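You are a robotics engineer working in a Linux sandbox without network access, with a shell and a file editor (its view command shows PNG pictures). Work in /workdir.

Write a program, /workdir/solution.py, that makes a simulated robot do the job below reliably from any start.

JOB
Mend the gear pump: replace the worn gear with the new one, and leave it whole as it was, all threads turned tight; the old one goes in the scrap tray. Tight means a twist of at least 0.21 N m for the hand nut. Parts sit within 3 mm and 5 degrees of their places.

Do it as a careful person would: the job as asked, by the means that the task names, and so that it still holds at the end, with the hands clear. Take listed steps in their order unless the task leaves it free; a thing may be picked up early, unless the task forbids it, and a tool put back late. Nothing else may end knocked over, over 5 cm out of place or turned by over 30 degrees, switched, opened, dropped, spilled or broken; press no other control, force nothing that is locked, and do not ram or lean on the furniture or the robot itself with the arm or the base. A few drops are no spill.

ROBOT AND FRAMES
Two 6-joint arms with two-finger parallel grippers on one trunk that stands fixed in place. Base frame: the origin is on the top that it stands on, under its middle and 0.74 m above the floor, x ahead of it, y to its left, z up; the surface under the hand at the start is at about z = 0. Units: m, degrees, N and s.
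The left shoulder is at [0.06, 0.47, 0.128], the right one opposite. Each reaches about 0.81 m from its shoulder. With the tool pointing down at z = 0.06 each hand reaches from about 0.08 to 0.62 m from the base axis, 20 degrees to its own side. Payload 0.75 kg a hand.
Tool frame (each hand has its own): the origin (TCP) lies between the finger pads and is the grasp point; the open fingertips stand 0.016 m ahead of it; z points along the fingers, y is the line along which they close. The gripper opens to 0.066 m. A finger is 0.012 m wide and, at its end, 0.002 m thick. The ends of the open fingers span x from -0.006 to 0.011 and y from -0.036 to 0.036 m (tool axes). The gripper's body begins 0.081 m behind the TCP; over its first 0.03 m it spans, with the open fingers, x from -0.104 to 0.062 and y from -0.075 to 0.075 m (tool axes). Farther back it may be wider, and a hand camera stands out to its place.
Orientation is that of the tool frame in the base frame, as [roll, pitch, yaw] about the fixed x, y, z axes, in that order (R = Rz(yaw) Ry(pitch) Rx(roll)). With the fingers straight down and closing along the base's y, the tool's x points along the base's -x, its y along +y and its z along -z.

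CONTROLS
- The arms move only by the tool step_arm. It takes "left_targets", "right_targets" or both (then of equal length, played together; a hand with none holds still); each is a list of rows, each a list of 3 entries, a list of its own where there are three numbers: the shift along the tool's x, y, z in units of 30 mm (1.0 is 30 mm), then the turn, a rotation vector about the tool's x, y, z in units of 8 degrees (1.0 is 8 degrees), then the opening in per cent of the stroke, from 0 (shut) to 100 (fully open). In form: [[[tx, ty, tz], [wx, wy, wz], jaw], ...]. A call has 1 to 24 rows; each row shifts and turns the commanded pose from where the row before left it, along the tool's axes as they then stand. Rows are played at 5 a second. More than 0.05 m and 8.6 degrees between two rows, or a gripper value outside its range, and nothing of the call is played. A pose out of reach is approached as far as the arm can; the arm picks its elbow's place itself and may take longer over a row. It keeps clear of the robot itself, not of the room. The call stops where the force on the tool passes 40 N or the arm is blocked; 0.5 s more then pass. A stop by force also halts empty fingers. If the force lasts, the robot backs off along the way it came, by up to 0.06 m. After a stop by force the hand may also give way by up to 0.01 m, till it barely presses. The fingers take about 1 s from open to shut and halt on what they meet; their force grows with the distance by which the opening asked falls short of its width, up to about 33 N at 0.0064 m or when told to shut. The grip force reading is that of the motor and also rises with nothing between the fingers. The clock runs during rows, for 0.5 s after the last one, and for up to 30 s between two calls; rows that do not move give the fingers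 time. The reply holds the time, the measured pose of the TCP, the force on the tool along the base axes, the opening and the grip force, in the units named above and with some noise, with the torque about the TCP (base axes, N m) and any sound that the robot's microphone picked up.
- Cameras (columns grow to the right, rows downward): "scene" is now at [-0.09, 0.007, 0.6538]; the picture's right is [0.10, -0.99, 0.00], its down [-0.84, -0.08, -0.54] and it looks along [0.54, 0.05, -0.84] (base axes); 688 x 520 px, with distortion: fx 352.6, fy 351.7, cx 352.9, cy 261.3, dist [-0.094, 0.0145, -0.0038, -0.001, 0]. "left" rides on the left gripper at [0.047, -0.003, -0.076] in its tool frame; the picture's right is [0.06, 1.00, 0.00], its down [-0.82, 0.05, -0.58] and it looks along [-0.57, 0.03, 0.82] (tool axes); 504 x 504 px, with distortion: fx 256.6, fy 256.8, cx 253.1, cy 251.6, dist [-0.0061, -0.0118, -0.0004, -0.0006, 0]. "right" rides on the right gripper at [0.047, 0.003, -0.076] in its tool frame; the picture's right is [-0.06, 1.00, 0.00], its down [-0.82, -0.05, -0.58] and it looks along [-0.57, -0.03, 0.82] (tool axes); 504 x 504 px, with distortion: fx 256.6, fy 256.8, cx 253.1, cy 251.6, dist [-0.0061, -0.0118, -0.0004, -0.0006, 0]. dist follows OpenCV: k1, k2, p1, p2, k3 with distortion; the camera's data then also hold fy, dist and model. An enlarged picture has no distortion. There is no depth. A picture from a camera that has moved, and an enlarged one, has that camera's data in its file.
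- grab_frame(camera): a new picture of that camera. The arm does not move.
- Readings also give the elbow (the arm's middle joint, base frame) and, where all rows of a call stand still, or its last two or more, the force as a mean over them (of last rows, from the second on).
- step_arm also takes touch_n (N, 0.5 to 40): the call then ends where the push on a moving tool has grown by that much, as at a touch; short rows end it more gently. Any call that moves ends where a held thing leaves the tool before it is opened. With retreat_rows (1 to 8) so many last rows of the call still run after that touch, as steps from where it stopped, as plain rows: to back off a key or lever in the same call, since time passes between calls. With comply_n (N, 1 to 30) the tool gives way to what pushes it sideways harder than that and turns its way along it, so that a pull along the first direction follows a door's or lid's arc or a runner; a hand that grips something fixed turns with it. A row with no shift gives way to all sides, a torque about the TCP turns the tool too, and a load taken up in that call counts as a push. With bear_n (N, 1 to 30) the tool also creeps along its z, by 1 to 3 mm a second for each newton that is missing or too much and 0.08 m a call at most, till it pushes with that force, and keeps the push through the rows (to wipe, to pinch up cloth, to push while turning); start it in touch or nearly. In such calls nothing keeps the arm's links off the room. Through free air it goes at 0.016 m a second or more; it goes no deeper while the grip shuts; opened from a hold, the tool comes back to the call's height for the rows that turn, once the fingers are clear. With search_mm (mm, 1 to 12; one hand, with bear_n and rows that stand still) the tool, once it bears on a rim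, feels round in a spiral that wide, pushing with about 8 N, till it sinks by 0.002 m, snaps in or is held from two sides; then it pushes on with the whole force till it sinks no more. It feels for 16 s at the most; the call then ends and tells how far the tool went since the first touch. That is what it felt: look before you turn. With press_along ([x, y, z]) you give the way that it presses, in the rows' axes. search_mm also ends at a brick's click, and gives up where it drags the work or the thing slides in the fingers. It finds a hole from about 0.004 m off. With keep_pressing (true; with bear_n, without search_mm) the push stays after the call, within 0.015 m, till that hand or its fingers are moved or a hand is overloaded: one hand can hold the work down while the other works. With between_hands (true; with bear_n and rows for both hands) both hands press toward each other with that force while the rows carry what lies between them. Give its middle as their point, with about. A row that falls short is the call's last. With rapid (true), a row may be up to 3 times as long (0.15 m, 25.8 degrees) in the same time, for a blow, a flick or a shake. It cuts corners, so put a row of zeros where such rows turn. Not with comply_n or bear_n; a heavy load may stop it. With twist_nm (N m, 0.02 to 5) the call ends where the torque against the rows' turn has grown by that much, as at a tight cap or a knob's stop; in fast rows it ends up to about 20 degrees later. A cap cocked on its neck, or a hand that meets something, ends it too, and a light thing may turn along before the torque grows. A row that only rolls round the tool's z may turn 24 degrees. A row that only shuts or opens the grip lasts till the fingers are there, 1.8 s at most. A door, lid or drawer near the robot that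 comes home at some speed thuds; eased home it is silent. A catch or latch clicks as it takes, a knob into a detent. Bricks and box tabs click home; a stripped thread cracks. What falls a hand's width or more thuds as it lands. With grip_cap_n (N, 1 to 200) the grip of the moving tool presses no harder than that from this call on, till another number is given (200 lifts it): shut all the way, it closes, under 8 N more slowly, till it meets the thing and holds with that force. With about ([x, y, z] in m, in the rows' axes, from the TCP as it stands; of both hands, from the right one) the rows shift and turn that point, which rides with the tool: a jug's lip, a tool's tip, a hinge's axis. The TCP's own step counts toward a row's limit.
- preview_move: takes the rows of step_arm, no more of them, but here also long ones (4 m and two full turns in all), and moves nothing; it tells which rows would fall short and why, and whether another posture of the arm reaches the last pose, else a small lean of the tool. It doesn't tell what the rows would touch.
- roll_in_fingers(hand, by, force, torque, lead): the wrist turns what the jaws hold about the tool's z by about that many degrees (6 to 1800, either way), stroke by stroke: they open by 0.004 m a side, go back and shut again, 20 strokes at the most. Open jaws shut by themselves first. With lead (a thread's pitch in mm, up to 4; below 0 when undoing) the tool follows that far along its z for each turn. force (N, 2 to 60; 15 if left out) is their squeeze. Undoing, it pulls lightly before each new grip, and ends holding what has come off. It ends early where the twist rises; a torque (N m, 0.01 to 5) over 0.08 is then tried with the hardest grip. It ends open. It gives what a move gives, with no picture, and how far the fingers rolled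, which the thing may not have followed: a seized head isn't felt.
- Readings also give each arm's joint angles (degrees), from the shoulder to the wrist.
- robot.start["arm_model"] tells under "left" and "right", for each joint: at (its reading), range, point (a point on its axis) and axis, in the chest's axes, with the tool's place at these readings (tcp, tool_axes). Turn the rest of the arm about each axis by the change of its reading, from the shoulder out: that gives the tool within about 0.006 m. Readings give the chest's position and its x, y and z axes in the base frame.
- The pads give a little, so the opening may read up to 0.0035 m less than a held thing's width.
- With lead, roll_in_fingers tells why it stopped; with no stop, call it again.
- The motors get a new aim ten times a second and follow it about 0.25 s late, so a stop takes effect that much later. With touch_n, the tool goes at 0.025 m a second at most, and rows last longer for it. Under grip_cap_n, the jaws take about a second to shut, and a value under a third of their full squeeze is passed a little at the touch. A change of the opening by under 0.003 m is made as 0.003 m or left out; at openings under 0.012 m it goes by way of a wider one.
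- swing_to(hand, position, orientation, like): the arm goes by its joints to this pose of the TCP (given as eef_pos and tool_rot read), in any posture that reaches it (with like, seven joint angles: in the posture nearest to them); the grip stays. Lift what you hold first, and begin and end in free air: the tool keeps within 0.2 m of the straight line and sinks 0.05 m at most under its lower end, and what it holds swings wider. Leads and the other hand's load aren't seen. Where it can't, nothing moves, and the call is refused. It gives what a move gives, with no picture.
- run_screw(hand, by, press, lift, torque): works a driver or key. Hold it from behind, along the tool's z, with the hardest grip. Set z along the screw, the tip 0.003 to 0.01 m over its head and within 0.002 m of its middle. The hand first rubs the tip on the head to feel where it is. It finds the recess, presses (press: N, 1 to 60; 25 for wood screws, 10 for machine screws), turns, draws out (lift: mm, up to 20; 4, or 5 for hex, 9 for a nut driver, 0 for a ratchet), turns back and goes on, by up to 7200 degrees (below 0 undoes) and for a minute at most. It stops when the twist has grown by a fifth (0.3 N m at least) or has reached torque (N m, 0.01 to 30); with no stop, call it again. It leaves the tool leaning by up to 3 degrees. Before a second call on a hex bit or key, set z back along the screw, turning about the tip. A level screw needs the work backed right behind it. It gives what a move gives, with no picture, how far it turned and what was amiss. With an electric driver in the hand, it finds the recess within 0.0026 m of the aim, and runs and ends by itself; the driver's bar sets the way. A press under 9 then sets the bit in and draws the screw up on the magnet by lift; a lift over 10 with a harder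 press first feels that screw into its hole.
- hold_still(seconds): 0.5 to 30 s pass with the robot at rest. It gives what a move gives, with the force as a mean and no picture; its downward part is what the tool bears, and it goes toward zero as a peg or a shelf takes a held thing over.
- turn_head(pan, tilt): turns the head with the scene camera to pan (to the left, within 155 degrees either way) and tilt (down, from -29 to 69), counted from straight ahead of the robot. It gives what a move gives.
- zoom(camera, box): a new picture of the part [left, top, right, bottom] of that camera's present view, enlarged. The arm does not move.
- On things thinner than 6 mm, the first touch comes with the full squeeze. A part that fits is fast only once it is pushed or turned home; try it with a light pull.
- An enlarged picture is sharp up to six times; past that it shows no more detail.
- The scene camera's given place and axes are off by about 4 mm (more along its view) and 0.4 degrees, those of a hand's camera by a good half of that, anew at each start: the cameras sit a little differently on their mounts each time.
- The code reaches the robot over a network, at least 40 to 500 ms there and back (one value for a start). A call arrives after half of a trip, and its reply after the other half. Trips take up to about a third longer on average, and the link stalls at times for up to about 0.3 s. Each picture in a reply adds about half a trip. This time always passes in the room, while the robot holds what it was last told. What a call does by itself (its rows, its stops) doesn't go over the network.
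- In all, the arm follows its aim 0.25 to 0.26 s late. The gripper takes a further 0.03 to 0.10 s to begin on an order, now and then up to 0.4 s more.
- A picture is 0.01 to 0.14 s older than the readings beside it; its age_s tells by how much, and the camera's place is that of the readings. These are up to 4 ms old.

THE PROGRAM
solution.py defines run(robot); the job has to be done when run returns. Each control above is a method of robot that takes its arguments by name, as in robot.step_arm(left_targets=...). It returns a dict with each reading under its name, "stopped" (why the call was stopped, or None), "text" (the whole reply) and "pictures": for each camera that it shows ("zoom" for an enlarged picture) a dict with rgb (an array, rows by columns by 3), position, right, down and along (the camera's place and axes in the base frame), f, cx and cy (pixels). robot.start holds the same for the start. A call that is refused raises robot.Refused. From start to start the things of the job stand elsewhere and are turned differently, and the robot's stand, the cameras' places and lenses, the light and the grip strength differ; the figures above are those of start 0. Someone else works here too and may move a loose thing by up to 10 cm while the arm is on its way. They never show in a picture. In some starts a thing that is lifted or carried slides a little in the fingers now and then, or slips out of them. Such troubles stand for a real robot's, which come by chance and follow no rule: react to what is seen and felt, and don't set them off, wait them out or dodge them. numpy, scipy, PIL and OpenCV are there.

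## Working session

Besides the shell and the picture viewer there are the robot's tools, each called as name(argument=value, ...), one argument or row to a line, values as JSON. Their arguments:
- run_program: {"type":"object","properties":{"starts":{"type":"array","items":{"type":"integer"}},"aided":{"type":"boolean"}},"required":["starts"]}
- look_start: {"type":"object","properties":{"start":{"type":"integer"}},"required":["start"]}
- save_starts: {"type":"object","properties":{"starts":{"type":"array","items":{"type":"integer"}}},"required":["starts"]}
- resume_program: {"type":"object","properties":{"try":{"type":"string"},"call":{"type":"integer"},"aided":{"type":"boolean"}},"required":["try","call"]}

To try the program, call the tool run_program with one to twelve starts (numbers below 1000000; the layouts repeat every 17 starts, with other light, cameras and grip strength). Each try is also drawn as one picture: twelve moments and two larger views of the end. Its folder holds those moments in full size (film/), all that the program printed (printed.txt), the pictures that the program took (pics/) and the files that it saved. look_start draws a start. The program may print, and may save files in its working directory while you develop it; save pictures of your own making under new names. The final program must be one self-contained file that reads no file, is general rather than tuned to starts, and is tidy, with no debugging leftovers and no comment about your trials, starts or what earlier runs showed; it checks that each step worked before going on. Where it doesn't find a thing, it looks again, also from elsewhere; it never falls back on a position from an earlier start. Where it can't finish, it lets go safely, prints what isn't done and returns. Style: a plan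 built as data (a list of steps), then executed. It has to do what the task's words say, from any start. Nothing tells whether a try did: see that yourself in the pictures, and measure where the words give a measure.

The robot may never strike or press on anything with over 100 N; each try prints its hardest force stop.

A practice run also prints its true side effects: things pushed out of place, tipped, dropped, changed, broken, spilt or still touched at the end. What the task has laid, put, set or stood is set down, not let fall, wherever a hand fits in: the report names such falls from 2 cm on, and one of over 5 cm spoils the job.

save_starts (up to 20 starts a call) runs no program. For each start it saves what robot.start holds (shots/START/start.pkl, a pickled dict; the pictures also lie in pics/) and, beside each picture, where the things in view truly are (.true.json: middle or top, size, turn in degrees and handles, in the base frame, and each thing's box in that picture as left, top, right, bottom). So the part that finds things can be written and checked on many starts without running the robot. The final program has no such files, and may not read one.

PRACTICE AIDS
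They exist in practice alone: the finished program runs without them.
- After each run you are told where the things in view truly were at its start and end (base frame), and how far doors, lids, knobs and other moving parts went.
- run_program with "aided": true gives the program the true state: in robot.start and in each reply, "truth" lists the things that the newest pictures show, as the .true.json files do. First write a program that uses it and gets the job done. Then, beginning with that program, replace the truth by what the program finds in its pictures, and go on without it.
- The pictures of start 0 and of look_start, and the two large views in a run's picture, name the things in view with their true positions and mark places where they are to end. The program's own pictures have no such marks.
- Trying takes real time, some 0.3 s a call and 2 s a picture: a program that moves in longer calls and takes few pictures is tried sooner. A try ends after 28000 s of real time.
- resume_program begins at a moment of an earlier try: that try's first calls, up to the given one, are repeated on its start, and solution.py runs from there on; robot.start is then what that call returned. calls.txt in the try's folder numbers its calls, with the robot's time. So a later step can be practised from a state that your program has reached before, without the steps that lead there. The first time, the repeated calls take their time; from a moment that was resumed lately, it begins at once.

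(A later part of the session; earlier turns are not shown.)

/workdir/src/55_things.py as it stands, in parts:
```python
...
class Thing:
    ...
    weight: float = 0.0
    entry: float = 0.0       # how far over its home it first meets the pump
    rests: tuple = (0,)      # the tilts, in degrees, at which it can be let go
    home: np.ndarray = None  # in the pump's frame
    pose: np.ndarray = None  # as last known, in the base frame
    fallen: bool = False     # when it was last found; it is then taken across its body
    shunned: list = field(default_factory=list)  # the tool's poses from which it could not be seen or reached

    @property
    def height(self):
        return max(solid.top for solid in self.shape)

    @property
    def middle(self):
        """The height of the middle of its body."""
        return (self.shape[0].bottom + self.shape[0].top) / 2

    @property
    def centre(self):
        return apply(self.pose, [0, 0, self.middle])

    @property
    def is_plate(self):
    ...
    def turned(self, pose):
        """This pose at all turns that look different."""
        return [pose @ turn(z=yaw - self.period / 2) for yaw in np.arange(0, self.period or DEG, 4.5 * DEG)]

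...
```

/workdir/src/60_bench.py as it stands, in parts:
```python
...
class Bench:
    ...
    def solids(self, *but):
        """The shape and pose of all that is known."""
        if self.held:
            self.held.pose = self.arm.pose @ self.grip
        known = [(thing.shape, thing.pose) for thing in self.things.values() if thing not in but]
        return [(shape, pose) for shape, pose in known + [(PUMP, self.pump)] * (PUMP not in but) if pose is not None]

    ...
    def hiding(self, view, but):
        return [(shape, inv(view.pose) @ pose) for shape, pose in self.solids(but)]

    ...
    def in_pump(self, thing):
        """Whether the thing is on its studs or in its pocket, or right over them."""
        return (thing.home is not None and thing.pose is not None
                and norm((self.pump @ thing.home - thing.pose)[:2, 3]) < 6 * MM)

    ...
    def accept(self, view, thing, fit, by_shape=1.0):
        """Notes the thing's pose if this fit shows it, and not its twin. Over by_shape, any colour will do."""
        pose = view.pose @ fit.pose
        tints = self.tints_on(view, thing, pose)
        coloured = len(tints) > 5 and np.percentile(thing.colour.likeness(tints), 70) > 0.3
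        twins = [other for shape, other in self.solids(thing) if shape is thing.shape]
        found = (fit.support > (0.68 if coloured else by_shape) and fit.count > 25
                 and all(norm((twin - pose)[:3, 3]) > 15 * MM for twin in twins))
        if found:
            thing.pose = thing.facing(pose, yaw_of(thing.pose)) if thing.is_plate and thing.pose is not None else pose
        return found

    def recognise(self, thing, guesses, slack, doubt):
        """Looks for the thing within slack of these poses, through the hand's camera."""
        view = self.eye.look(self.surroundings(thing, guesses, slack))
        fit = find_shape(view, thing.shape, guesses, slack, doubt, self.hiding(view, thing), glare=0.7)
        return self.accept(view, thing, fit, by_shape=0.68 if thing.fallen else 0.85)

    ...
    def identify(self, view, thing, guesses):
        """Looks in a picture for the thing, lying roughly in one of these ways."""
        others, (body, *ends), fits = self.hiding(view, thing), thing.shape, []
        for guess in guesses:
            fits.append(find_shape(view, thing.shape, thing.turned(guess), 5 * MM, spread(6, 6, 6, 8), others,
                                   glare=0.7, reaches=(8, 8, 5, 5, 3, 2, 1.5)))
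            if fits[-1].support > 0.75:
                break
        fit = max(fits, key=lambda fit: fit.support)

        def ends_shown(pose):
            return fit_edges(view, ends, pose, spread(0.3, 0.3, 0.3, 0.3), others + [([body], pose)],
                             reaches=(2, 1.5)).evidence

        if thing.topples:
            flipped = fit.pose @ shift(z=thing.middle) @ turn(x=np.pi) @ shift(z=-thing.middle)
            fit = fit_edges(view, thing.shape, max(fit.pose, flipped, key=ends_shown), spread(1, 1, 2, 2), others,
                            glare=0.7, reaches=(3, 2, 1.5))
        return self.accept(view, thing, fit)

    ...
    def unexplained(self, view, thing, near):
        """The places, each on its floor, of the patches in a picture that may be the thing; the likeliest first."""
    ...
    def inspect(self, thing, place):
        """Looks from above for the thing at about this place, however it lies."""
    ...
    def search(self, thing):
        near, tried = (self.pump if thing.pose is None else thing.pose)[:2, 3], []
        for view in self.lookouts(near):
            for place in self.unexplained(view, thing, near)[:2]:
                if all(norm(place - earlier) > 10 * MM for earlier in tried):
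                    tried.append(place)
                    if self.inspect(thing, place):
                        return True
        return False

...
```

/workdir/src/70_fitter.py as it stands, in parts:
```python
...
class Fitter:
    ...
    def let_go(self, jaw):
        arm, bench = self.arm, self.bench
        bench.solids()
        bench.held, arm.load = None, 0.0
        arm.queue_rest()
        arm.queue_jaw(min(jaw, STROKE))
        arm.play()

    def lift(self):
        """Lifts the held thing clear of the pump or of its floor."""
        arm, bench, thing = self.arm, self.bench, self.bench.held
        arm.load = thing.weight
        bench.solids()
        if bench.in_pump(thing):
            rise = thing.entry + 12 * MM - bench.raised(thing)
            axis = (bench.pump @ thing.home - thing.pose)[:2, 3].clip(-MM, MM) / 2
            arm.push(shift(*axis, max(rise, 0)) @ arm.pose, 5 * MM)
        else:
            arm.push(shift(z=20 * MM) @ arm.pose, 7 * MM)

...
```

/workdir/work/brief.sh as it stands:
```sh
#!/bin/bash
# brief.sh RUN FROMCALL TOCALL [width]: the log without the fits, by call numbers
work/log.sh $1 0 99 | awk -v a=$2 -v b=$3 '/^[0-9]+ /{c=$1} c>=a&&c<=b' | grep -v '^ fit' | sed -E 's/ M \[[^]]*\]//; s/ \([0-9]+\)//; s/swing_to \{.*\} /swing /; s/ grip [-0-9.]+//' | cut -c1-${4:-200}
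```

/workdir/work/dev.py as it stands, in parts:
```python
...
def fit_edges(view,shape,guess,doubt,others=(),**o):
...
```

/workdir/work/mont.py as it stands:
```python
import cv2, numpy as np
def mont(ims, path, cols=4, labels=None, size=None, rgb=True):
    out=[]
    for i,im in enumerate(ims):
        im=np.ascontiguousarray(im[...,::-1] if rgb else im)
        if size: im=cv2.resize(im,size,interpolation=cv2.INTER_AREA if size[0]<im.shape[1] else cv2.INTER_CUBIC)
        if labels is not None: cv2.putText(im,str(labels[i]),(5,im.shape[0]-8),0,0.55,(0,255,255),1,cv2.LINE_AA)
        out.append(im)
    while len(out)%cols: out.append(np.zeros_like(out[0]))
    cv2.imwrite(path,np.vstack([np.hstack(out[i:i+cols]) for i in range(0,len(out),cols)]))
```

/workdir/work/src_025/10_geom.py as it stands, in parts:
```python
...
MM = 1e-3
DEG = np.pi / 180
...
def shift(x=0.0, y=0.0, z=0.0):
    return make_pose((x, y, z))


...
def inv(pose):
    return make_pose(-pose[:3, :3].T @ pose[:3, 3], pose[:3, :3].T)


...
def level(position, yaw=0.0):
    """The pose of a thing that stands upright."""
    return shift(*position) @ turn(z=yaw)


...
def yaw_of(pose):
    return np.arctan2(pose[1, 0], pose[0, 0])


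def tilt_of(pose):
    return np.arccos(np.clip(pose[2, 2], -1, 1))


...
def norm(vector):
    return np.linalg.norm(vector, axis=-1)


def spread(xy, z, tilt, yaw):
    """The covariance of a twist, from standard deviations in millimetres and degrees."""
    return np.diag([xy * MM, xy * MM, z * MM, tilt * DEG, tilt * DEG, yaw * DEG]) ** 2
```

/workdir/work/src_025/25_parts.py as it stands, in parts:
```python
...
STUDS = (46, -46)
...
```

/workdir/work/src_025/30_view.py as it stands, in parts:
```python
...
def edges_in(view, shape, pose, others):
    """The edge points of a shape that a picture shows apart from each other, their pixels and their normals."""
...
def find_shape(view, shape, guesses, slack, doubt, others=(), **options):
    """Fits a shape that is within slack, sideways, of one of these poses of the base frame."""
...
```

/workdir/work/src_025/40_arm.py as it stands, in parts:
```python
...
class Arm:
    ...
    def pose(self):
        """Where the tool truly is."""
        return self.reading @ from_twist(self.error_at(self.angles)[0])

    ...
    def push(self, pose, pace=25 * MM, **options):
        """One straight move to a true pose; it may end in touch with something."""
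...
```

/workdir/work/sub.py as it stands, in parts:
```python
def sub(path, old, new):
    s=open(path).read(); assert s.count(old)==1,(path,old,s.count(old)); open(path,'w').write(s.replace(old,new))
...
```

```bash
cd /workdir && cat src/10_geom.py src/25_parts.py src/50_eye.py; sed -n 150,170p src/60_bench.py; cat work/dev.py work/j7.py work/j2.py
```

```text
from dataclasses import dataclass, field
from itertools import combinations, islice

import cv2
import numpy as np
from scipy import linalg, ndimage
from scipy.spatial.transform import Rotation

MM = 1e-3
DEG = np.pi / 180


# ----------------------------------------------------------------------------
# Poses: 4 x 4 matrices. A twist is a shift followed by a rotation vector.
# ----------------------------------------------------------------------------

def make_pose(position=(0, 0, 0), axes=np.eye(3)):
    pose = np.eye(4)
    pose[:3, :3], pose[:3, 3] = axes, position
    return pose


def shift(x=0.0, y=0.0, z=0.0):
    return make_pose((x, y, z))


def from_twist(twist):
    return make_pose(twist[:3], Rotation.from_rotvec(twist[3:]).as_matrix())


def to_twist(pose):
    return np.r_[pose[:3, 3], Rotation.from_matrix(pose[:3, :3]).as_rotvec()]


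def turn(x=0.0, y=0.0, z=0.0):
    return from_twist([0, 0, 0, x, y, z])


def inv(pose):
    return make_pose(-pose[:3, :3].T @ pose[:3, 3], pose[:3, :3].T)


def apply(pose, points):
    return np.asarray(points) @ pose[:3, :3].T + pose[:3, 3]


def level(position, yaw=0.0):
    """The pose of a thing that stands upright."""
    return shift(*position) @ turn(z=yaw)


def downward(position, yaw=0.0):
    """A tool pose with the fingers down and the camera's side toward yaw."""
    return level(position, yaw) @ turn(x=np.pi)


def yaw_of(pose):
    return np.arctan2(pose[1, 0], pose[0, 0])


def tilt_of(pose):
    return np.arccos(np.clip(pose[2, 2], -1, 1))


def wrap(angle, period=2 * np.pi):
    return (angle + period / 2) % period - period / 2


def norm(vector):
    return np.linalg.norm(vector, axis=-1)


def spread(xy, z, tilt, yaw):
    """The covariance of a twist, from standard deviations in millimetres and degrees."""
    return np.diag([xy * MM, xy * MM, z * MM, tilt * DEG, tilt * DEG, yaw * DEG]) ** 2


# ----------------------------------------------------------------------------
# The shapes of the things, each upright on its own origin with x along its length
# ----------------------------------------------------------------------------

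STROKE = 66 * MM
TIP = 15.6 * MM  # the fingertips, ahead of the TCP

STUDS = (46, -46)
POCKETS = (15.4, -15.4)
STUD_TOP = 94.3 * MM
PUMP = ([Prism(159.6, 89.8, 1, (0, 7.4)),
         Prism(115.8, 57.5, 10.2, (7.4, 47.9), holes=[(x, 40) for x in POCKETS], shows='t', spacing=1.5),
         Prism(25, 92, 1, (16, 40), shows='')]
        + [cylinder(6, (10.3, 11.35), (x, y)) for x in (70, -70) for y in (35, -35)]
        + [cylinder(8, (48, 91), (x, 0), shows='') for x in STUDS]
        + [cylinder(6, (93.5, 94.3), (x, 0)) for x in STUDS])
PLATE_HOLES = [(x, 9.55) for x in STUDS] + [(x, 13.3) for x in POCKETS]
WEAR_PLATE = [Prism(113.85, 47.85, 10, (0, 8), holes=PLATE_HOLES, spacing=1.5)]
BEARING_PLATE = [Prism(113.9, 50.95, 10, (0, 10), holes=PLATE_HOLES, spacing=1.5)]
COVER = [Prism(113.4, 53.5, 9.9, (0, 9), holes=[(x, 10) for x in STUDS], spacing=1.5),
         Prism(42, 22, 3, (9, 21), shows='')]
NUT = [cylinder(diameter, z, holes=[(0, 8.4)], shows='thbs', spacing=1.2)
       for diameter, z in [(28.6, (5, 17.2)), (18, (0, 5))]]
GEAR = [Cog(10, [(10.75, 1.85), (13.6, 2.16), (15.8, 1.81), (17.7, 0.67)], (13.6, 32.4)),
        cylinder(12, (32.4, 48.3), shows='tbs', spacing=1.2), cylinder(9, (48.3, 50)),
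        cylinder(12, (1.7, 13.6), shows='tbs', spacing=1.2), cylinder(9, (0, 1.7))]
TRAY = [Walls(129, 109.6, 9.5, (0, 35), spacing=3)]
ROBOT_POST = [cylinder(110, (0, 700))]
ARM_FOOT = [cylinder(220, (0, 15)), cylinder(150, (15, 150))]


class Fingers:
    """The outline of the fingers as the hand's camera sees it, in the tool's frame."""

    INNER_ROOT, TIP_BACK, TIP_FRONT = (-17.44, 4.56, -30), (-1.06, 0, 15.37), (8.94, 0, 15.33)
    TIP_OUTER, OUTER_ROOT = (8.94, 1.69, 15.33), (13.93, 12.94, -10)
    SHADOW = [(-28.3, 7.6, -60), TIP_BACK, TIP_FRONT, TIP_OUTER, (15.9, 17.4, -20),
              (15.9, 90, -20), (-28.3, 90, -60)]

    def __init__(self, opening):
        self.half = opening / 2 - 0.07 * MM

    def place(self, corners, side):
        return (np.array(corners) * MM + [0, self.half, 0]) * [1, side, 1]

    def edges(self, eye):
        lines = [(self.INNER_ROOT, self.TIP_BACK), (self.TIP_BACK, self.TIP_FRONT),
                 (self.TIP_OUTER, self.OUTER_ROOT)]
        return [resample(self.place(line, side), MM, closed=False) for line in lines for side in (1, -1)]

    def hides(self, points, eye, margin):
        return np.zeros(len(points), bool)


HAND_BODY = np.array([(x, y, z) for x in np.linspace(-0.104, 0.062, 9) for y in np.linspace(-0.075, 0.075, 7)
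                      for z in (-0.081, -0.111)]
                     + [(0.05 * np.cos(n), 0.05 * np.sin(n), z) for n in range(6) for z in (-0.17, -0.23)])


def finger_points(opening):
    """Points on the outside of the fingers, in the tool's frame."""
    return np.array([(x, side * y, TIP - rise) for rise in np.arange(0, 91, 10) * MM for side in (1, -1)
                     for x in (-1 * MM - 0.36 * rise, 4 * MM, 9 * MM + 0.2 * rise)
                     for y in (opening / 2, opening / 2 + 2 * MM + 0.45 * rise)])


# ----------------------------------------------------------------------------
# The hand's camera
# ----------------------------------------------------------------------------

def adjoint(pose):
    """Carries twists from a frame with this pose into the frame that the pose is given in."""
    axes = pose[:3, :3]
    return np.block([[axes, np.cross(pose[:3, 3], axes.T).T], [np.zeros((3, 3)), axes]])


def box_around(view, points, margin, least):
    """A box with the picture's proportions that holds these points of the base frame."""
    pixels = np.clip(view.pixels_of(points), 0, view.size)
    low, high = pixels.min(0) - margin, pixels.max(0) + margin
    size = view.size * np.clip(((high - low) / view.size).max(), least, 0.98)
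    corner = np.clip((low + high - size) / 2, 0, view.size - size)
    return [int(value) for value in np.r_[corner, corner + size]]


class HandCamera:
    DESIGN_PLACE = np.array([47.0, -2.9, -75.8]) * MM

    def __init__(self, robot, arm):
        self.robot, self.arm = robot, arm
        self.lens = View(robot.start['pictures']['left'])
        self.mount = make_pose(self.DESIGN_PLACE, (inv(arm.reading) @ self.lens.pose)[:3, :3])
        self.stated_mount = self.mount
        self.mat = np.zeros(3)
        self.stated_error = (self.lens.pose - arm.reading @ self.mount)[:3, 3]

    def look(self, at=None):
        """A picture, enlarged on these points of the base frame if any are given."""
        if at is None:
            view = View(self.robot.grab_frame(camera='left')['pictures']['left'], self.mat)
        else:
            self.lens.pose = self.arm.pose @ self.mount
            box = box_around(self.lens, at, 14, 0.25)
            view = View(self.robot.zoom(camera='left', box=box)['pictures']['zoom'], self.mat)
        self.arm.reading = shift(*-self.stated_error) @ view.pose @ inv(self.stated_mount)
        view.pose = self.arm.pose @ self.mount
        fingers = Fingers(self.arm.opening)
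        for side in (1, -1):
            outline = resample(fingers.place(fingers.SHADOW, side), MM)[0]
            cv2.fillPoly(view.blocked, [np.rint(view.project(apply(inv(self.mount), outline))).astype(np.int32)], 1)
        view.blocked = cv2.dilate(view.blocked, np.ones((9, 9)))
        return view

    def calibrate(self):
        """Finds the camera's true place on the hand from the outline of the open fingers."""
        fingers = [Fingers(self.arm.opening)]
        ends = np.vstack([points for points, _ in fingers[0].edges(None)])
        view = self.look(apply(self.arm.pose, np.vstack([ends * 1.2, ends + [0.01, 0, 0]])))
        view.blocked[:] = 0
        guess = inv(self.stated_mount)
        start = best_alignment(view, fingers, [shift(z=z * MM) @ guess for z in range(-10, 11, 2)], 45)[1]
        fit = fit_edges(view, fingers, guess, spread(3, 3, 0.15, 0.15), reaches=(5, 3, 2, 1.5, 1), start=start)
        if fit.support > 0.85:
            self.mount = inv(fit.pose)
        return fit.support > 0.85

    def doubt(self, pose):
        """The covariance of where a thing that truly has this pose will appear."""
        into_thing = adjoint(inv(pose) @ self.arm.pose)
        doubt = 4 * self.arm.error_at(self.arm.angles)[1] + spread(0.5, 0.5, 0.15, 0.15)
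        return into_thing @ doubt @ into_thing.T

    def adopt(self, view, pump_pose, fit):
        """Corrects the arm's readings by where the pump appears in this picture."""
        view.pose = pump_pose @ inv(fit.pose)
        tool = view.pose @ inv(self.mount)
        into_pump = adjoint(inv(pump_pose) @ tool)
        self.arm.learn(self.arm.reading, tool, into_pump.T @ fit.information @ into_pump / 4)
            tool = downward((*near + aside, 0.22), np.pi / 2)
            if self.arm.reaches(tool) and value_at(self.leaflet_gap, tool[None, :3, 3])[0] > 0.06:
                self.travel(tool)
                view = self.eye.look()
                view.mat = mat_tint(view)
                yield view
                yield self.overview()

    def spots_on(self, bare, thing):
        """The bare places and turns that have room for a thing and the fingers, nearest to the pump first."""
        room = depth_in(bare)
        stride = 7 if thing.fallen else 2
        places = AREA[::stride, ::stride].reshape(-1, 2)
        places = places[(norm(places - self.arm.pivots[0, :2]) > 0.2) & (value_at(self.leaflet_gap, places) > 0.05)]
        yaws = np.arange(-60, 300, 30) if thing.fallen else np.array([90, 60, 120, 30, 150] if thing.is_plate else [90])
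        inland = np.minimum(value_at(depth_in(covered(AREA[self.bare])), places), norm(places) - 0.06)
        behind, across = places[:, 0] > self.pump[0, 3] + 0.03, places[:, 1] < 0.05
        distance = norm(places - self.pump[:2, 3]) + 3 * np.maximum(0.15 - inland, 0) + 0.1 * behind + 0.3 * across
        options = []
        for yaw in yaws * DEG:
            least = value_at(room, places[:, None] + apply(turn(z=yaw), thing.footprint())[:, :2]).min(1)


# ============================ development wrapper ============================
import pickle, os, time, glob, json, traceback
np.set_printoptions(precision=2, suppress=True, linewidth=170)
def tw(T):
    t=to_twist(T); return np.r_[t[:3]/MM,t[3:]/DEG]
class G: fitter=None; robot=None; f=None; nfit=0; true0=None; t0=time.time(); tag=''; truth=[]; marks=[]
def log(*a):
    G.f.write(' '.join(str(x) for x in a)+'\n'); G.f.flush()
def PP():
    p=G.fitter and G.fitter.bench.pump
    return np.eye(4) if p is None or p is False else p
def show_pose(T):
    T=inv(PP())@T; return '%s yaw %.1f tilt %s'%(T[:3,3]/MM,yaw_of(T)/DEG,T[:2,2]/DEG)
def true_lines(*names):
    for t in G.truth:
        if any(n in t['name'] for n in names) and G.true0 is not None:
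            c=np.array(t.get('centre',t.get('top')))-[*G.true0,0]
            if norm(c)<.45: log('        TRUE',t['name'],np.array([c[1],-c[0],c[2]])/MM,'yaw',t['yaw']-90,'tilt',t.get('tilt'),t.get('foot_top_z'))
class Proxy:
    def __init__(s,robot): s.r=robot; s.start=robot.start; s.Refused=robot.Refused; s.n=0; s.last=robot.start; s.t=robot.start.get('t')
    def __getattr__(s,name):
        fn=getattr(s.r,name)
        def call(**k):
            r=fn(**k); s.n+=1; s.last=r; s.t=r.get('t',s.t)
            if r.get('truth'): G.truth=r['truth']
            o={a:b for a,b in k.items() if 'targets' not in a}
            line='%d %s %s'%(s.n,name,o or '')
            if 'left_targets' in k:
                rows=k['left_targets']; line+=' rows %d d %s w %s jaw %.1f'%(len(rows),np.sum([x[0] for x in rows],0)*30,np.sum([x[1] for x in rows],0)*8,rows[-1][2]*.66)
            if 'left_eef_pos' in r:
                line+='\n      t %.1f (%.0f) F %s M %s open %.1f grip %.1f q5 %.1f'%(r['t'],time.time()-G.t0,np.array(r['left_contact_force']),np.array(r['left_moment']),r['left_opening']*1e3,r['left_grasp_force'],r['left_joint angles'][6])
                if G.fitter:
                    arm=G.fitter.arm; old=dict(arm.__dict__); arm.note(r); line+=' tip '+show_pose(arm.pose@shift(z=TIP)); arm.__dict__.update(old)
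                if r.get('stopped'): line+='\n      STOP '+r['stopped']
                if r.get('sound'): line+='\n      SOUND '+str(r['sound'])
            log(line)
            return r
        return call
_fit_edges=fit_edges
def fit_edges(view,shape,guess,doubt,others=(),**o):
    fit=_fit_edges(view,shape,guess,doubt,others,**o); G.nfit+=1
    name=next((k for k,v in globals().items() if v is shape and k.isupper()),'other')
    log('    fit %d %s sup %.2f n %d %s  off %s'%(G.nfit,name,fit.support,fit.count,show_pose(view.pose@fit.pose),tw(inv(guess)@fit.pose)))
    im=((view.rgb/255)**.8*255).astype(np.uint8)
    for pose,col in ((guess,(255,0,255)),(fit.pose,(0,255,0))):
        p=visible_edges(shape,pose,others)[0]; px=view.project(apply(pose,p))
        for u in px[view.shows(px)][::1 if col[1] else 3]: cv2.circle(im,tuple(int(x) for x in np.rint(u*16)),12,col,-1,cv2.LINE_AA,4)
    cv2.putText(im,'%d %s %.2f c%d'%(G.nfit,name,fit.support,G.robot.n),(4,18),0,.6,(255,255,0),2)
    cv2.imwrite('fit_%04d.jpg'%G.nfit,im[...,::-1],[1,88])
    d={k:v for k,v in view.__dict__.items() if k not in('rgb','blocked')}
    G.fits.append(dict(n=G.nfit,call=G.robot.n,name=name,view=d,blocked=cv2.imencode('.png',view.blocked)[1],guess=guess,doubt=doubt,options=o,pose=fit.pose,pump=PP(),truth=G.truth,place=G.place,
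        others=[(next((k for k,v in globals().items() if v is s and k.isupper()),None),p) for s,p in others]))
    return fit
G.fits=[]
_accept=Bench.accept
def accept(self,view,thing,fit,**k):
    found=_accept(self,view,thing,fit,**k); name=next(k for k,v in self.things.items() if v is thing)
    log('    recognise',name,found,'sup %.2f tilt %.0f'%(fit.support,tilt_of(view.pose@fit.pose)/DEG),'centre',apply(inv(PP())@view.pose@fit.pose,[0,0,thing.height/2])/MM); true_lines(name.split()[-1] if 'nut' in name else name); return found
Bench.accept=accept
_outlines=Bench.outlines_at
def outlines_at(self,view,thing,place):
    log('  > outlines',apply(inv(PP()),place)/MM); G.place=(next(k for k,v in self.things.items() if v is thing),place); return _outlines(self,view,thing,place)
Bench.outlines_at=outlines_at
_identify=Bench.identify
def identify(self,view,thing,guesses):
    log('  > identify first fit',G.nfit+1)
    try: return _identify(self,view,thing,guesses)
    finally: G.place=None
G.place=None
Bench.identify=identify
def traced(cls,*names):
    for name in names:
        def make(fn,name):
            def call(self,*a,**k):
                log('  >',name); return fn(self,*a,**k)
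            return call
        setattr(cls,name,make(getattr(cls,name),name))
traced(Fitter,*[n for n in Fitter.__dict__ if n[0]!='_' and not any(s[1] is getattr(Fitter,n) for s in PLAN)]); traced(Bench,'locate','search','inspect','measure_grip','free_spot','travel')
def print(*a):
    import builtins; builtins.print(*a); log('PRINT',*a)
def save_state(fitter,number):
    b=fitter.bench; cut=lambda o,*k:{a:v for a,v in o.__dict__.items() if a not in k}
    state=dict(number=number,t=G.robot.t,call=G.robot.n,start=G.start,true0=G.true0,arm=cut(fitter.arm,'robot','reply'),eye=cut(b.eye,'robot','arm','lens'),lens=b.eye.lens.__dict__,
        bench=cut(b,'robot','arm','eye','things','held','scene'),scene=b.scene.__dict__,held=next((k for k,v in b.things.items() if v is b.held),None),things={k:(v.home,v.pose,v.fallen) for k,v in b.things.items()})
    for k in('lens','scene'): state[k]=dict(state[k],rgb=state[k]['rgb'].astype(np.uint8)[:1,:1],blocked=state[k]['blocked'].shape)
    pickle.dump(state,open('ckpt_%02d.pkl'%number,'wb'))
def load_state(robot):
    states=[pickle.load(open(f,'rb')) for f in sorted(glob.glob('/workdir/runs/*_start%d*/ckpt_*.pkl'%G.start))]
    s=min(states[::-1],key=lambda s:abs(s['t']-robot.start['t'])+50*norm(s['arm']['reading'][:3,3]-robot.start['left_eef_pos']))
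    print('resuming at step',s['number'],'t',s['t'],robot.start['t'])
    def new(cls,d): o=cls.__new__(cls); o.__dict__.update(d); return o
    view=lambda d:new(View,dict(d,blocked=np.zeros(d['blocked'],np.uint8)))
    arm=new(Arm,dict(s['arm'],robot=robot)); arm.note(robot.start)
    b=new(Bench,dict(s['bench'],robot=robot,arm=arm,things=loose_things(),scene=view(s['scene']),eye=new(HandCamera,dict(s['eye'],robot=robot,arm=arm,lens=view(s['lens'])))))
    for k,(home,pose,fallen) in s['things'].items(): b.things[k].home,b.things[k].pose,b.things[k].fallen=home,pose,fallen
    b.held=b.things.get(s['held']); G.true0=s['true0']; robot.n=s['call']
    return new(Fitter,dict(arm=arm,bench=b)),s['number']
def steps(fitter,first,last):
    for number in range(first,min(last,len(PLAN))):
        log('=====',number,PLAN[number][0]); ok=carry_out(fitter,PLAN[number],G.robot.Refused)
        (log if ok else print)('step',number,PLAN[number][0],'ok' if ok else 'FAILED','call',G.robot.n,'t',G.robot.t,'real %.0f'%(time.time()-G.t0))
        log('LEADS',(fitter.arm.leads/DEG).ravel())
        if not ok: return False
        if 'left_eef_pos' not in G.robot.last: G.robot.hold_still(seconds=.5)
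        save_state(fitter,number+1); G.marks.append('%d@%d'%(number+1,G.robot.n))
        pickle.dump(G.fits,open('fits.pkl','wb'))
    return True
def run(robot):
    G.f=open('calls.log','a'); G.start=int(os.getcwd().split('_start')[-1].split('_')[0]); G.robot=robot=Proxy(robot); G.t0=time.time()
    for t in robot.start.get('truth',[]):
        if t['name']=='pump cover': G.true0=t['centre'][:2]
    try:
        fitter,first=load_state(robot) if robot.start['t']>1 else (Fitter(robot),0)
        G.fitter=fitter; first and log('===== 0 resumed'); job(fitter,first)
    except Exception: print(traceback.format_exc())
    finally: pickle.dump(G.fits,open('fits.pkl','wb')); print('ckpts',*G.marks,'real %.0f'%(time.time()-G.t0))
ATTEMPTS=6
DONE=set(); STEP=[0]
_lift=Fitter.lift
def lift(self):
    """fault injection: the first lift of each step ends with the part let fall"""
    a=self.arm; b=self.bench; z0=a.pose[2,3]; _lift(self)
    if STEP[0] in DONE or STEP[0] not in WHICH: return
    DONE.add(STEP[0]); rng=np.random.default_rng(G.start*100+STEP[0]); name=next(k for k,v in b.things.items() if v is b.held)
    dz=max(z0+rng.uniform(28,42)*MM-a.pose[2,3],0)
    a.push(shift(*rng.normal(0,1.5*MM,2),dz)@a.pose,7*MM)
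    a.queue_jaw(min(a.opening+6*MM,STROKE)); a.play(); a.queue(shift(z=12*MM)@a.command); a.queue_jaw(0); a.play(); G.robot.grab_frame(camera='left')
    c=min([t for t in G.truth if name.split()[-1] in t['name'] and (name in t['name'] or 'nut' in name or 'cover' in name)] or [None],key=lambda t:t and norm(np.array(t['centre'])-a.pose[:3,3]))
    print('  drop',name,'c%d'%G.robot.n,c and (np.round(apply(inv(PP()),c['centre'])/MM),c.get('tilt')))
Fitter.lift=lift
WHICH=range(1,14)
_print=print
def print(*a):
    (log if 'fingers hold nothing' in str(a[0]) else _print)(*a)
def job(fitter,first):
    for n in range(first,len(PLAN)):
        STEP[0]=n
        if not steps(fitter,n,n+1): break
ATTEMPTS=3
def job(fitter,first): steps(fitter,first,99)
```

```bash
cd /workdir && cat work/t54.py; cat work/lib.py | head -80; ls runs | tail -30
```

```text
from lib import *
import re
for d in sorted(glob.glob('/workdir/runs/'+sys.argv[1])):
    L=open(d+'/calls.log').read().split('\n'); F={f['n']:f for f in pickle.load(open(d+'/fits.pkl','rb'))}; on=False
    for i,l in enumerate(L):
        if '> identify' in l: on=True
        m=re.search(r'recognise (.*) (True|False) sup (\S+) tilt (\S+) centre \[(.*)\]',l)
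        if m and on:
            on=False
            if float(m[3])<.6 or 'tray' in l or 'plate' in l or 'cover' in l: continue
            k=re.search(r'fit (\d+) \S+ sup \S+ n (\d+)',L[i-1]); f=F[int(k[1])]; v=View.__new__(View); v.__dict__.update(f['view'])
            tot=len(edges_in(v,globals()[f['name']],f['pose'],())[0]); c=np.array(m[5].split(),float)
            T=[np.array(re.search(r'\[(.*?)\]',x)[1].split(),float) for x in L[i+1:i+3] if 'TRUE' in x]
            print(d[-11:],f['call'],k[1],m[1],m[2],m[3],'tilt',m[4],'n',k[2],'share %.2f'%(int(k[2])/tot),'err %.0f'%min([norm(t-c) for t in T] or [999]))
import glob, sys, pickle
sys.path.insert(0,'/workdir/work')
for f in sorted(glob.glob('/workdir/src/[1-8]*.py')):
    exec(compile(open(f).read(), f, 'exec'))
from mont import mont
np.set_printoptions(precision=2, suppress=True, linewidth=170)
def tw(T):
    t=to_twist(T); return np.r_[t[:3]/MM,t[3:]/DEG]
def draw(view, items, scale=2, others=(), raw=None, gamma=1.0):
    im=view.rgb if raw is None else raw
    im=cv2.resize(((im/255.)**gamma*255).astype(np.uint8),None,fx=scale,fy=scale,interpolation=cv2.INTER_CUBIC)
    for k,(shape,pose) in enumerate(items):
        p,t=visible_edges(shape,pose,others)
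        px=view.project(apply(pose,p)); px=px[view.shows(px)]
        for u in (px+0.5)*scale-0.5:
            cv2.circle(im,tuple(np.rint(u*16).astype(int)),16,[(0,255,0),(255,0,255),(255,255,0),(0,255,255),(255,80,0)][k%5],-1,cv2.LINE_AA,4)
    return im
def read_pose(r,h='left'):
    return make_pose(r[h+'_eef_pos'],Rotation.from_euler('xyz',r[h+'_tool_rot'],degrees=True).as_matrix())
def load(d):
    L=pickle.load(open(d+'/log.pkl','rb'))
    for e in L:
        if 'view' in e:
            v=View.__new__(View); v.__dict__.update(e['view']); v.rgb=v.rgb.astype(np.float32); e['view']=v
    return L
def last(k=-1): return sorted(glob.glob('/workdir/runs/*'))[k]
import json
_F={};_J={}
def rundir(run): return glob.glob('/workdir/runs/'+run.replace('_','_start'))[0]
def fit_rec(run,n):
    """(view, record) of a logged fit"""
    d=rundir(run)
    if d not in _F: _F[d]={f['n']:f for f in pickle.load(open(d+'/fits.pkl','rb'))}
    f=_F[d][n]; v=View.__new__(View); v.__dict__.update(f['view'])
    if d not in _J: _J[d]=[(p,json.load(open(p))) for p in sorted(glob.glob(d+'/pics/*.json')) if 'true' not in p]
    g=[min(_J[d],key=lambda e:abs(e[1]['cx']-v.centre[0])+abs(e[1]['cy']-v.centre[1])+abs(e[1].get('f',e[1].get('fx'))-v.focal[0])+20*norm(np.array(e[1]['position'])-v.pose[:3,3])+.002*abs(int(e[0].split('/')[-1].split('_')[0])-f['call']*1.17))[0][:-5]+'.png']
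    v.raw=cv2.imread(g[0])[...,::-1].astype(np.float32); v.rgb=cv2.GaussianBlur(v.raw,(0,0),.7); v.blocked=cv2.imdecode(f['blocked'],0)
    return v,f
def others_of(f): return [(globals()[k],p) for k,p in f['others'] if k]
def show_pose(T,P=np.eye(4)):
    T=inv(P)@T; return '%s yaw %.1f tilt %.1f %s'%(T[:3,3]/MM,yaw_of(T)/DEG,tilt_of(T)/DEG,T[:3,2])
023_start20
023_start21
023_start23
023_start24
024_start25
024_start26
024_start27
024_start28
024_start29
024_start30
024_start31
024_start32
025_start33
025_start34
025_start35
025_start36
025_start37
025_start38
025_start39
025_start40
025_start41
025_start42
025_start43
025_start44
026_start41
027_start41
028_start45
028_start46
028_start47
028_start48
```

```bash
cd /workdir && work/py work/t54.py "02[5-8]_*" | awk '{$1=$1};1' | head -70
```

```text
025_start33 8 8 new gear True 0.95 tilt 0 n 250 share 0.95 err 1
025_start34 8 9 new gear True 0.95 tilt 0 n 248 share 0.95 err 7
025_start35 8 8 new gear True 0.89 tilt 0 n 294 share 0.88 err 8
025_start36 8 7 new gear True 0.92 tilt 0 n 295 share 0.92 err 15
025_start37 8 11 new gear True 0.92 tilt 0 n 306 share 0.91 err 6
025_start38 8 12 new gear True 0.91 tilt 0 n 298 share 0.91 err 5
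025_start39 8 18 new gear True 0.93 tilt 0 n 196 share 0.78 err 3
025_start40 8 9 new gear True 0.98 tilt 0 n 244 share 0.98 err 1
025_start41 8 8 new gear True 0.95 tilt 0 n 241 share 0.96 err 3
025_start42 8 9 new gear True 0.90 tilt 0 n 295 share 0.91 err 8
025_start43 8 9 new gear True 0.90 tilt 0 n 298 share 0.90 err 3
025_start44 8 15 new gear True 0.89 tilt 0 n 296 share 0.89 err 7
027_start41 194 31 worn gear True 0.93 tilt 35 n 297 share 0.92 err 2
027_start41 232 139 worn gear True 0.78 tilt 82 n 122 share 0.76 err 4
027_start41 256 366 worn gear True 0.78 tilt 83 n 125 share 0.79 err 4
027_start41 278 598 worn gear True 0.79 tilt 83 n 129 share 0.79 err 4
027_start41 300 612 worn gear True 0.87 tilt 47 n 214 share 0.87 err 2
027_start41 362 642 worn gear True 0.96 tilt 38 n 250 share 0.96 err 1
028_start45 8 7 new gear True 0.92 tilt 0 n 305 share 0.92 err 11
028_start46 8 7 new gear True 0.97 tilt 0 n 259 share 0.97 err 5
028_start46 61 228 left nut True 0.93 tilt 95 n 64 share 0.56 err 71
028_start46 69 328 left nut True 0.69 tilt 112 n 52 share 0.60 err 62
028_start46 76 362 left nut True 0.69 tilt 61 n 92 share 0.69 err 59
028_start46 86 394 left nut False 0.74 tilt 42 n 26 share 0.19 err 110
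028_start46 88 433 left nut False 0.95 tilt 85 n 21 share 0.24 err 50
028_start46 88 452 left nut False 0.70 tilt 90 n 21 share 0.19 err 43
028_start46 93 492 left nut True 0.71 tilt 91 n 72 share 0.53 err 43
028_start46 101 564 left nut False 0.61 tilt 72 n 82 share 0.61 err 56
028_start46 111 701 left nut True 0.93 tilt 91 n 53 share 0.50 err 54
028_start47 8 7 new gear True 0.97 tilt 0 n 260 share 0.97 err 3
028_start47 54 20 left nut True 0.97 tilt 2 n 110 share 0.97 err 7
028_start47 104 93 right nut False 0.60 tilt 101 n 55 share 0.60 err 157
028_start47 104 97 right nut True 0.81 tilt 94 n 101 share 0.78 err 150
028_start47 114 197 right nut False 0.61 tilt 55 n 11 share 0.11 err 123
028_start47 116 300 right nut False 0.66 tilt 86 n 91 share 0.66 err 183
028_start47 121 304 right nut True 0.97 tilt 3 n 107 share 0.96 err 5
028_start47 261 438 worn gear True 0.97 tilt 41 n 238 share 0.97 err 2
028_start47 286 450 worn gear True 0.89 tilt 47 n 289 share 0.89 err 7
028_start47 349 471 new gear True 0.80 tilt 90 n 236 share 0.81 err 5
028_start47 368 478 new gear True 0.82 tilt 90 n 244 share 0.81 err 5
028_start47 388 501 new gear True 0.93 tilt 47 n 227 share 0.94 err 5
028_start48 8 18 new gear True 0.91 tilt 0 n 298 share 0.91 err 3
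028_start48 114 47 right nut True 0.88 tilt 179 n 131 share 0.78 err 25
```

```bash
cd /workdir && cat work/lg.sh; work/lg.sh 028_45 227 290 | cut -c1-190 | head -90
```

```text
#!/bin/bash
# lg.sh RUN FROMCALL TOCALL: short log
work/brief.sh $1 $2 $3 250 | grep -v "^ > \(measure_grip\|seat_for\|travel\|locate\|take\|turn_nut\|lift\|close_on\)" | sed -E "s/ w \[[^]]*\]//; s/'touch_n'/T/; s/'twist_nm'/W/; s/ jaw [0-9.]+//; s/ t [0-9.]+//; s/recognise/rec/; s/centre //" | cut -c1-${4:-150}
227 hold_still {'seconds': 0.5} F [6.2 -6.5 -5.] open 65.9 q5 -44.6 tip [-108.87 -86.8 39.87] yaw -0.8 tilt [0.93 0.95]
===== 5 lift off the wear plate
228 rows 11 d [104.78 -92.86 -43.95] F [4. -6.5 3.7] open 65.9 q5 -45.7 tip [-5.44 -1.32 100.32] yaw -0.2 tilt [-0.29 -0.06]
 rec wear plate True sup 0.96 tilt 0 [0.1 -0.04 52.78]
 TRUE wear plate [0. -0. 52.] yaw -180.0 tilt 0 [0.048, 0.056]
 > reach_round
231 rows 3 d [-2.14 -3.88 37.99] F [1.8 -2.1 7.5] open 65.9 q5 -44.9 tip [-3.25 -0.87 65.28] yaw 0.5 tilt [-0.11 -0.25]
 rec wear plate True sup 0.93 tilt 0 [0.08 -0.13 52.68]
 TRUE wear plate [0. -0. 52.] yaw -180.0 tilt 0 [0.048, 0.056]
234 {T: 25} rows 4 d [-2.28 -1.9 14.29] F [-0.1 0.8 5.1] open 65.9 q5 -45.3 tip [-3.26 0.25 50.24] yaw 0.2 tilt [-0.09 -0.05]
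235 rows 3 d [-1.19 2.55 -6.51] F [2.8 -2.9 0.8] open 47.7 q5 -45.3 tip [-2.74 0.25 49.05] yaw 0.2 tilt [0.13 0.24]
236 rows 13 d [4.91 6.13 -65.2] F [0. 1.1 -10.9] open 47.7 q5 -45.2 tip [-3.06 0.75 108.25] yaw 0.1 tilt [0.29 0.31]
237 rows 2 d [0.9 2.14 9.26] F [-9.2 7.8 -5.] open 47.7 q5 -45.5 tip [-2.83 -1.04 107.88] yaw 0.3 tilt [0.37 0.49]
238 rows 2 d [0. 0. 0.] F [-5.5 3.6 -0.3] open 53.6 q5 -45.5 tip [-3.05 -1.26 108.] yaw 0.3 tilt [0.37 0.49]
239 rows 3 d [1.17 0.63 -11.93] F [-1.7 3.1 -6.9] open 0.0 q5 -45.9 tip [-2.32 -1.37 115.37] yaw -0.2 tilt [1.03 0.99]
240 grab_frame {'camera': 'left'}
PRINT drop wear plate c240 (array([-2., 4., 88.]), 13)
lift off the wear plate: the fingers hold nothing
 > recover
 > let_go
241 rows 3 d [0.77 -1.97 2.81] F [3. -3.2 -0.7] open 65.9 q5 -45.9 tip [-2.58 -1.28 115.49] yaw -0.1 tilt [0.92 1.]
242 rows 1 d [-0.07 -0.07 -0.17] F [2.5 -3.9 -1.3] open 65.9 q5 -45.9 tip [-2.48 -1.28 115.49] yaw -0.1 tilt [0.92 1.]
243 rows 5 d [2.2 -0.34 -26.94] F [0.6 0.3 -8.9] open 65.9 q5 -45.5 tip [-1.77 1.8 136.07] yaw -0.0 tilt [0.74 0.88]
 rec wear plate False sup 0.34 tilt 3 [-1.88 0.33 97.68]
 TRUE wear plate [-1. 5. 88.] yaw -174.0 tilt 13 [0.07, 0.106]
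 rec wear plate False sup 0.40 tilt 1 [-0.37 0.79 76.44]
 TRUE wear plate [-1. 5. 88.] yaw -174.0 tilt 13 [0.07, 0.106]
 > search
 > inspect
248 rows 5 d [-2.52 -28.57 3.93] F [10. -10.3 2.8] open 65.9 q5 -45.3 tip [-4.13 27.76 135.] yaw -4.4 tilt [0.25 0.19]
249 rows 6 d [-24.96 44.69 42.32] F [0. -1.4 6.4] open 65.9 q5 -44.2 tip [-31.45 -16.8 102.7] yaw -0.3 tilt [-0.66 -0.79]
 > outlines [-53.26 -5.79 47.9]
 > identify first fit 69
 rec wear plate False sup 0.48 tilt 10 [-5.17 4.36 75.64]
 TRUE wear plate [-1. 5. 88.] yaw -174.0 tilt 13 [0.07, 0.106]
 > outlines [-73.75 -4.57 7.4]
 > identify first fit 87
 rec wear plate False sup 0.47 tilt 13 [-28.95 0.09 24.61]
 TRUE wear plate [-1. 5. 88.] yaw -174.0 tilt 13 [0.07, 0.106]
 > outlines [-25.84 -16.34 47.9]
 > identify first fit 105
 rec wear plate True sup 0.69 tilt 20 [0.49 5.21 84.6]
 TRUE wear plate [-1. 5. 88.] yaw -174.0 tilt 13 [0.07, 0.106]
 > reach_round
251 rows 3 d [27.91 -23.23 -4.01] F [8. -10.6 2.9] open 65.9 q5 -38.9 tip [-3.32 4.47 98.37] yaw 6.0 tilt [-0.19 0.05]
 rec wear plate False sup 0.51 tilt 15 [-0.51 5.5 87.49]
 TRUE wear plate [-1. 5. 88.] yaw -174.0 tilt 13 [0.07, 0.106]
PRINT lift off the wear plate: a part is no longer where it was
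 > recover
 > let_go
253 rows 3 d [-1.96 1.36 1.58] F [-2.4 1.3 -2.6] open 65.9 q5 -38.7 tip [-2.53 4.36 97.89] yaw 6.2 tilt [-0.18 -0.13]
254 rows 3 d [1.52 3.21 -23.68] F [0.6 0.2 -10.3] open 65.9 q5 -38.9 tip [-2.42 4.66 114.55] yaw 5.9 tilt [0.01 -0.13]
255 rows 5 d [-1.71 -3.64 25.46] F [2.1 -0.9 7.5] open 65.9 q5 -38.5 tip [-3.61 3.69 101.27] yaw 6.3 tilt [-0.73 -0.74]
 rec wear plate False sup 0.35 tilt 1 [-1.9 10.45 57.66]
 TRUE wear plate [-1. 5. 88.] yaw -174.0 tilt 13 [0.07, 0.106]
 > search
 > inspect
258 rows 6 d [-27.01 20.72 0.29] F [3. -2. 6.5] open 65.9 q5 -44.0 tip [-30.38 -18.04 102.95] yaw 0.2 tilt [-0.54 -0.57]
 > outlines [-53.12 -6.03 47.9]
 > identify first fit 125
 rec wear plate False sup 0.50 tilt 12 [-5.72 4.36 74.31]
 TRUE wear plate [-1. 5. 88.] yaw -174.0 tilt 13 [0.07, 0.106]
 > outlines [-73.73 -4.61 7.4]
 > identify first fit 143
 rec wear plate False sup 0.44 tilt 13 [-29.23 0.47 24.08]
 TRUE wear plate [-1. 5. 88.] yaw -174.0 tilt 13 [0.07, 0.106]
 > outlines [-25.84 -16.34 47.9]
 > identify first fit 161
 rec wear plate False sup 0.57 tilt 20 [4.55 5.37 86.08]
 TRUE wear plate [-1. 5. 88.] yaw -174.0 tilt 13 [0.07, 0.106]
 > inspect
260 rows 13 d [-22.76 -11.25 10.65] F [1.2 -1.7 6.5] open 65.9 q5 130.0 tip [-11.19 -39.5 95.97] yaw 179.8 tilt [-0.63 -1.01]
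 > outlines [-42.83 -2.29 94.3]
 > identify first fit 179
 rec wear plate False sup 0.56 tilt 27 [-2.91 -3.87 130.95]
 TRUE wear plate [-1. 5. 88.] yaw -174.0 tilt 13 [0.07, 0.106]
 > outlines [-33.5 18.5 47.9]
 > identify first fit 196
 rec wear plate True sup 0.97 tilt 13 [-2.73 5.54 88.57]
 TRUE wear plate [-1. 5. 88.] yaw -174.0 tilt 13 [0.07, 0.106]
 > reach_round
262 rows 3 d [-11.82 46.56 -17.89] F [9.5 -8.6 -0.1] open 65.9 q5 140.3 tip [2.37 5.02 100.94] yaw -173.6 tilt [-0.22 -0.06]
 rec wear plate False sup 0.29 tilt 2 [0.22 1.51 86.03]
 TRUE wear plate [-1. 5. 88.] yaw -174.0 tilt 13 [0.07, 0.106]
 rec wear plate False sup 0.30 tilt 1 [-0.11 0.77 80.78]
 TRUE wear plate [-1. 5. 88.] yaw -174.0 tilt 13 [0.07, 0.106]
 rec wear plate True sup 1.00 tilt 13 [-1.47 4.79 88.03]
 TRUE wear plate [-1. 5. 88.] yaw -174.0 tilt 13 [0.07, 0.106]
267 {T: 25} rows 5 d [2.74 -0.54 24.37] F [1.3 -1.4 6.9] open 65.9 q5 140.6 tip [2.79 5.39 86.05] yaw -173.3 tilt [-0.19 0.03]
268 rows 3 d [0.5 -1.66 -6.61] F [-2. 1.6 0.1] open 47.7 q5 140.8 tip [3.09 5.74 85.77] yaw -173.3 tilt [0.02 -0.03]
```

```bash
cd /workdir && cat work/t52.py; work/py work/t52.py "02[45]_*" 2>&1 | cut -c1-200 | head -40
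```

```text
import re,glob,numpy as np
for d in sorted(glob.glob('/workdir/runs/0[2-9][0-9]_*')):
    try: L=open(d+'/calls.log').read().split('\n')
    except: continue
    step=-1; at=None; p=None; lifting=False
    for i,l in enumerate(L):
        if l.startswith('====='): step=int(l.split()[1])
        m=re.search(r't (\S+) .*open (\S+) grip (\S+) q5 (\S+) tip \[\s*(\S+)\s+(\S+)\s+(\S+)\s*\]',l)
        if l=='  > lift': at=p
        if m:
            t,o,g,q,x,y,z=map(float,m.groups()); p=np.array([x,y,z,t])
            if at is not None and ('left the tool' in L[i+1] or (g<3 and 'jaw 0.0' in L[i-1])):
                nxt=next((x for x in L[i:] if 'recognise' in x and 'True' in x),'')
                print(d[-11:],step,'d',np.round(p-at),'->',nxt.strip()[10:90]); at=None
        if l=='  > let_go': at=None
/021_start6 1 d [-0.  1. 24.  2.] -> new gear True sup 0.73 tilt 91 centre [-34.99 269.08  23.52]
024_start27 5 d [ 0.  0. 23.  2.] -> wear plate True sup 0.91 tilt 0 centre [ 0.34  0.91 52.91]
024_start29 4 d [-1. -1. 26.  2.] -> bearing plate True sup 0.88 tilt 2 centre [-0.62  0.1  61.6 ]
024_start31 10 d [ -5.  -4. 107.   4.] -> bearing plate True sup 1.00 tilt 0 centre [-236.07  -76.49    2.43]
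024_start32 2 d [-0.  1. 20.  3.] -> right nut True sup 0.90 tilt 3 centre [-43.97   1.28  90.2 ]
024_start32 2 d [-0. -0. 20.  3.] -> right nut True sup 0.90 tilt 3 centre [-44.11   1.36  90.24]
024_start32 2 d [-0. -0. 20.  3.] -> 
025_start35 8 d [-1. -1. 20.  2.] -> new gear True sup 0.99 tilt 0 centre [   0.4  -111.78   26.94]
025_start35 9 d [ -2.  -1. 110.   5.] -> wear plate True sup 1.00 tilt 0 centre [ -3.85 204.72   3.26]
025_start35 11 d [ -7.  -2. 109.   5.] -> cover True sup 1.00 tilt 0 centre [-46.18 111.93  10.21]
025_start41 7 d [-1. -1. 38.  3.] -> 
026_start41 7 d [-1. -1. 37.  3.] -> 
028_start45 5 d [ 0. -1. 23.  2.] -> wear plate True sup 0.95 tilt 14 centre [-1.47  7.85 89.52]
028_start45 5 d [-1. -1. 22.  2.] -> wear plate True sup 0.69 tilt 18 centre [-1.86 10.93 83.52]
028_start45 5 d [-1. -1. 21.  2.] -> wear plate True sup 0.73 tilt 12 centre [-0.69 11.64 90.58]
028_start45 5 d [-1. -1. 22.  2.] -> 
028_start47 3 d [-3. -2. 27.  2.] -> cover True sup 1.00 tilt 0 centre [-0.51 -0.78 76.83]
```

```bash
cd /workdir && cp -r src work/src_028 && cat > work/e70.py <<'EOF'
from sub import *
B='/workdir/src/60_bench.py'; F='/workdir/src/70_fitter.py'; T='/workdir/src/55_things.py'
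sub(T,'''    @property
    def jaw(self):''','''    @property
    def proof(self):
        """The share of its edges that a picture must show."""
        return 0.8 if self.is_plate else 0.68

    @property
    def jaw(self):''')
sub(B,"fit.support > (0.68 if coloured else by_shape)","fit.support > (thing.proof if coloured else by_shape)")
sub(B,"by_shape=0.68 if thing.fallen else 0.85","by_shape=thing.proof if thing.fallen else 0.85")
sub(B,'''        """Looks in a picture for the thing, lying roughly in one of these ways."""
        others, (body, *ends), fits = self.hiding(view, thing), thing.shape, []
        for guess in guesses:
            fits.append(find_shape(view, thing.shape, thing.turned(guess), 5 * MM, spread(6, 6, 6, 8), others,
                                   glare=0.7, reaches=(8, 8, 5, 5, 3, 2, 1.5)))
            if fits[-1].support > 0.75:
                break
        fit = max(fits, key=lambda fit: fit.support)

        def ends_shown(pose):
            return fit_edges(view, ends, pose, spread(0.3, 0.3, 0.3, 0.3), others + [([body], pose)],
                             reaches=(2, 1.5)).evidence

        if thing.topples:
''','''        """Looks in a picture for the thing, lying roughly in one of these ways. A nut or gear must show whole."""
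        others, (body, *ends), fits = self.hiding(view, thing), thing.shape, []

        def share(fit):
            return fit.count / len(edges_in(view, thing.shape, fit.pose, ())[0]) if thing.topples else fit.support

        def ends_shown(pose):
            return fit_edges(view, ends, pose, spread(0.3, 0.3, 0.3, 0.3), others + [([body], pose)],
                             reaches=(2, 1.5)).evidence

        for guess in guesses:
            fits.append(find_shape(view, thing.shape, thing.turned(guess), 5 * MM, spread(6, 6, 6, 8), others,
                                   glare=0.7, reaches=(8, 8, 5, 5, 3, 2, 1.5)))
            if share(fits[-1]) > thing.proof + 0.07:
                break
        fit = max(fits, key=share)
        if thing.topples:
''')
sub(B,'''                            glare=0.7, reaches=(3, 2, 1.5))
        return self.accept(view, thing, fit)''','''                            glare=0.7, reaches=(3, 2, 1.5))
        return share(fit) > thing.proof + 0.02 and self.accept(view, thing, fit)''')
sub(B,'''            for place in self.unexplained(view, thing, near)[:2]:
                if all(norm(place - earlier) > 10 * MM for earlier in tried):
                    tried.append(place)
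                    if self.inspect(thing, place):
                        return True
''','''            places = self.unexplained(view, thing, near)
            for place in islice((new for new in places if all(norm(new - old) > 10 * MM for old in tried)), 3):
                tried.append(place)
                if self.inspect(thing, place):
                    return True
''')
sub(F,'''        bench.solids()
        if bench.in_pump(thing):
''','''        bench.solids()
        if thing.is_plate and tilt_of(thing.pose) > 4 * DEG:
            high_end = shift(x=np.sign(thing.pose[2, 0]) * STUDS[0] * MM)
            flat = level((thing.pose @ high_end)[:3, 3], yaw_of(thing.pose)) @ inv(high_end)
            arm.push(flat @ inv(bench.grip), 2 * MM)
            bench.solids()
        if bench.in_pump(thing):
''')
sub(F,'''"""Lifts the held thing clear of the pump or of its floor."""''','''"""Lifts the held thing clear of the pump or of its floor. A cocked plate would jam, so it is levelled first."""''')
EOF
work/py work/e70.py && sed -e 's/^WHICH=.*/WHICH=[5]/' work/j7.py > work/j8.py && sed -i 's/for n in range(first,len(PLAN)):/for n in range(first,6):/' work/j8.py && ./mk j8
```

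```text
1935 solution.py
```

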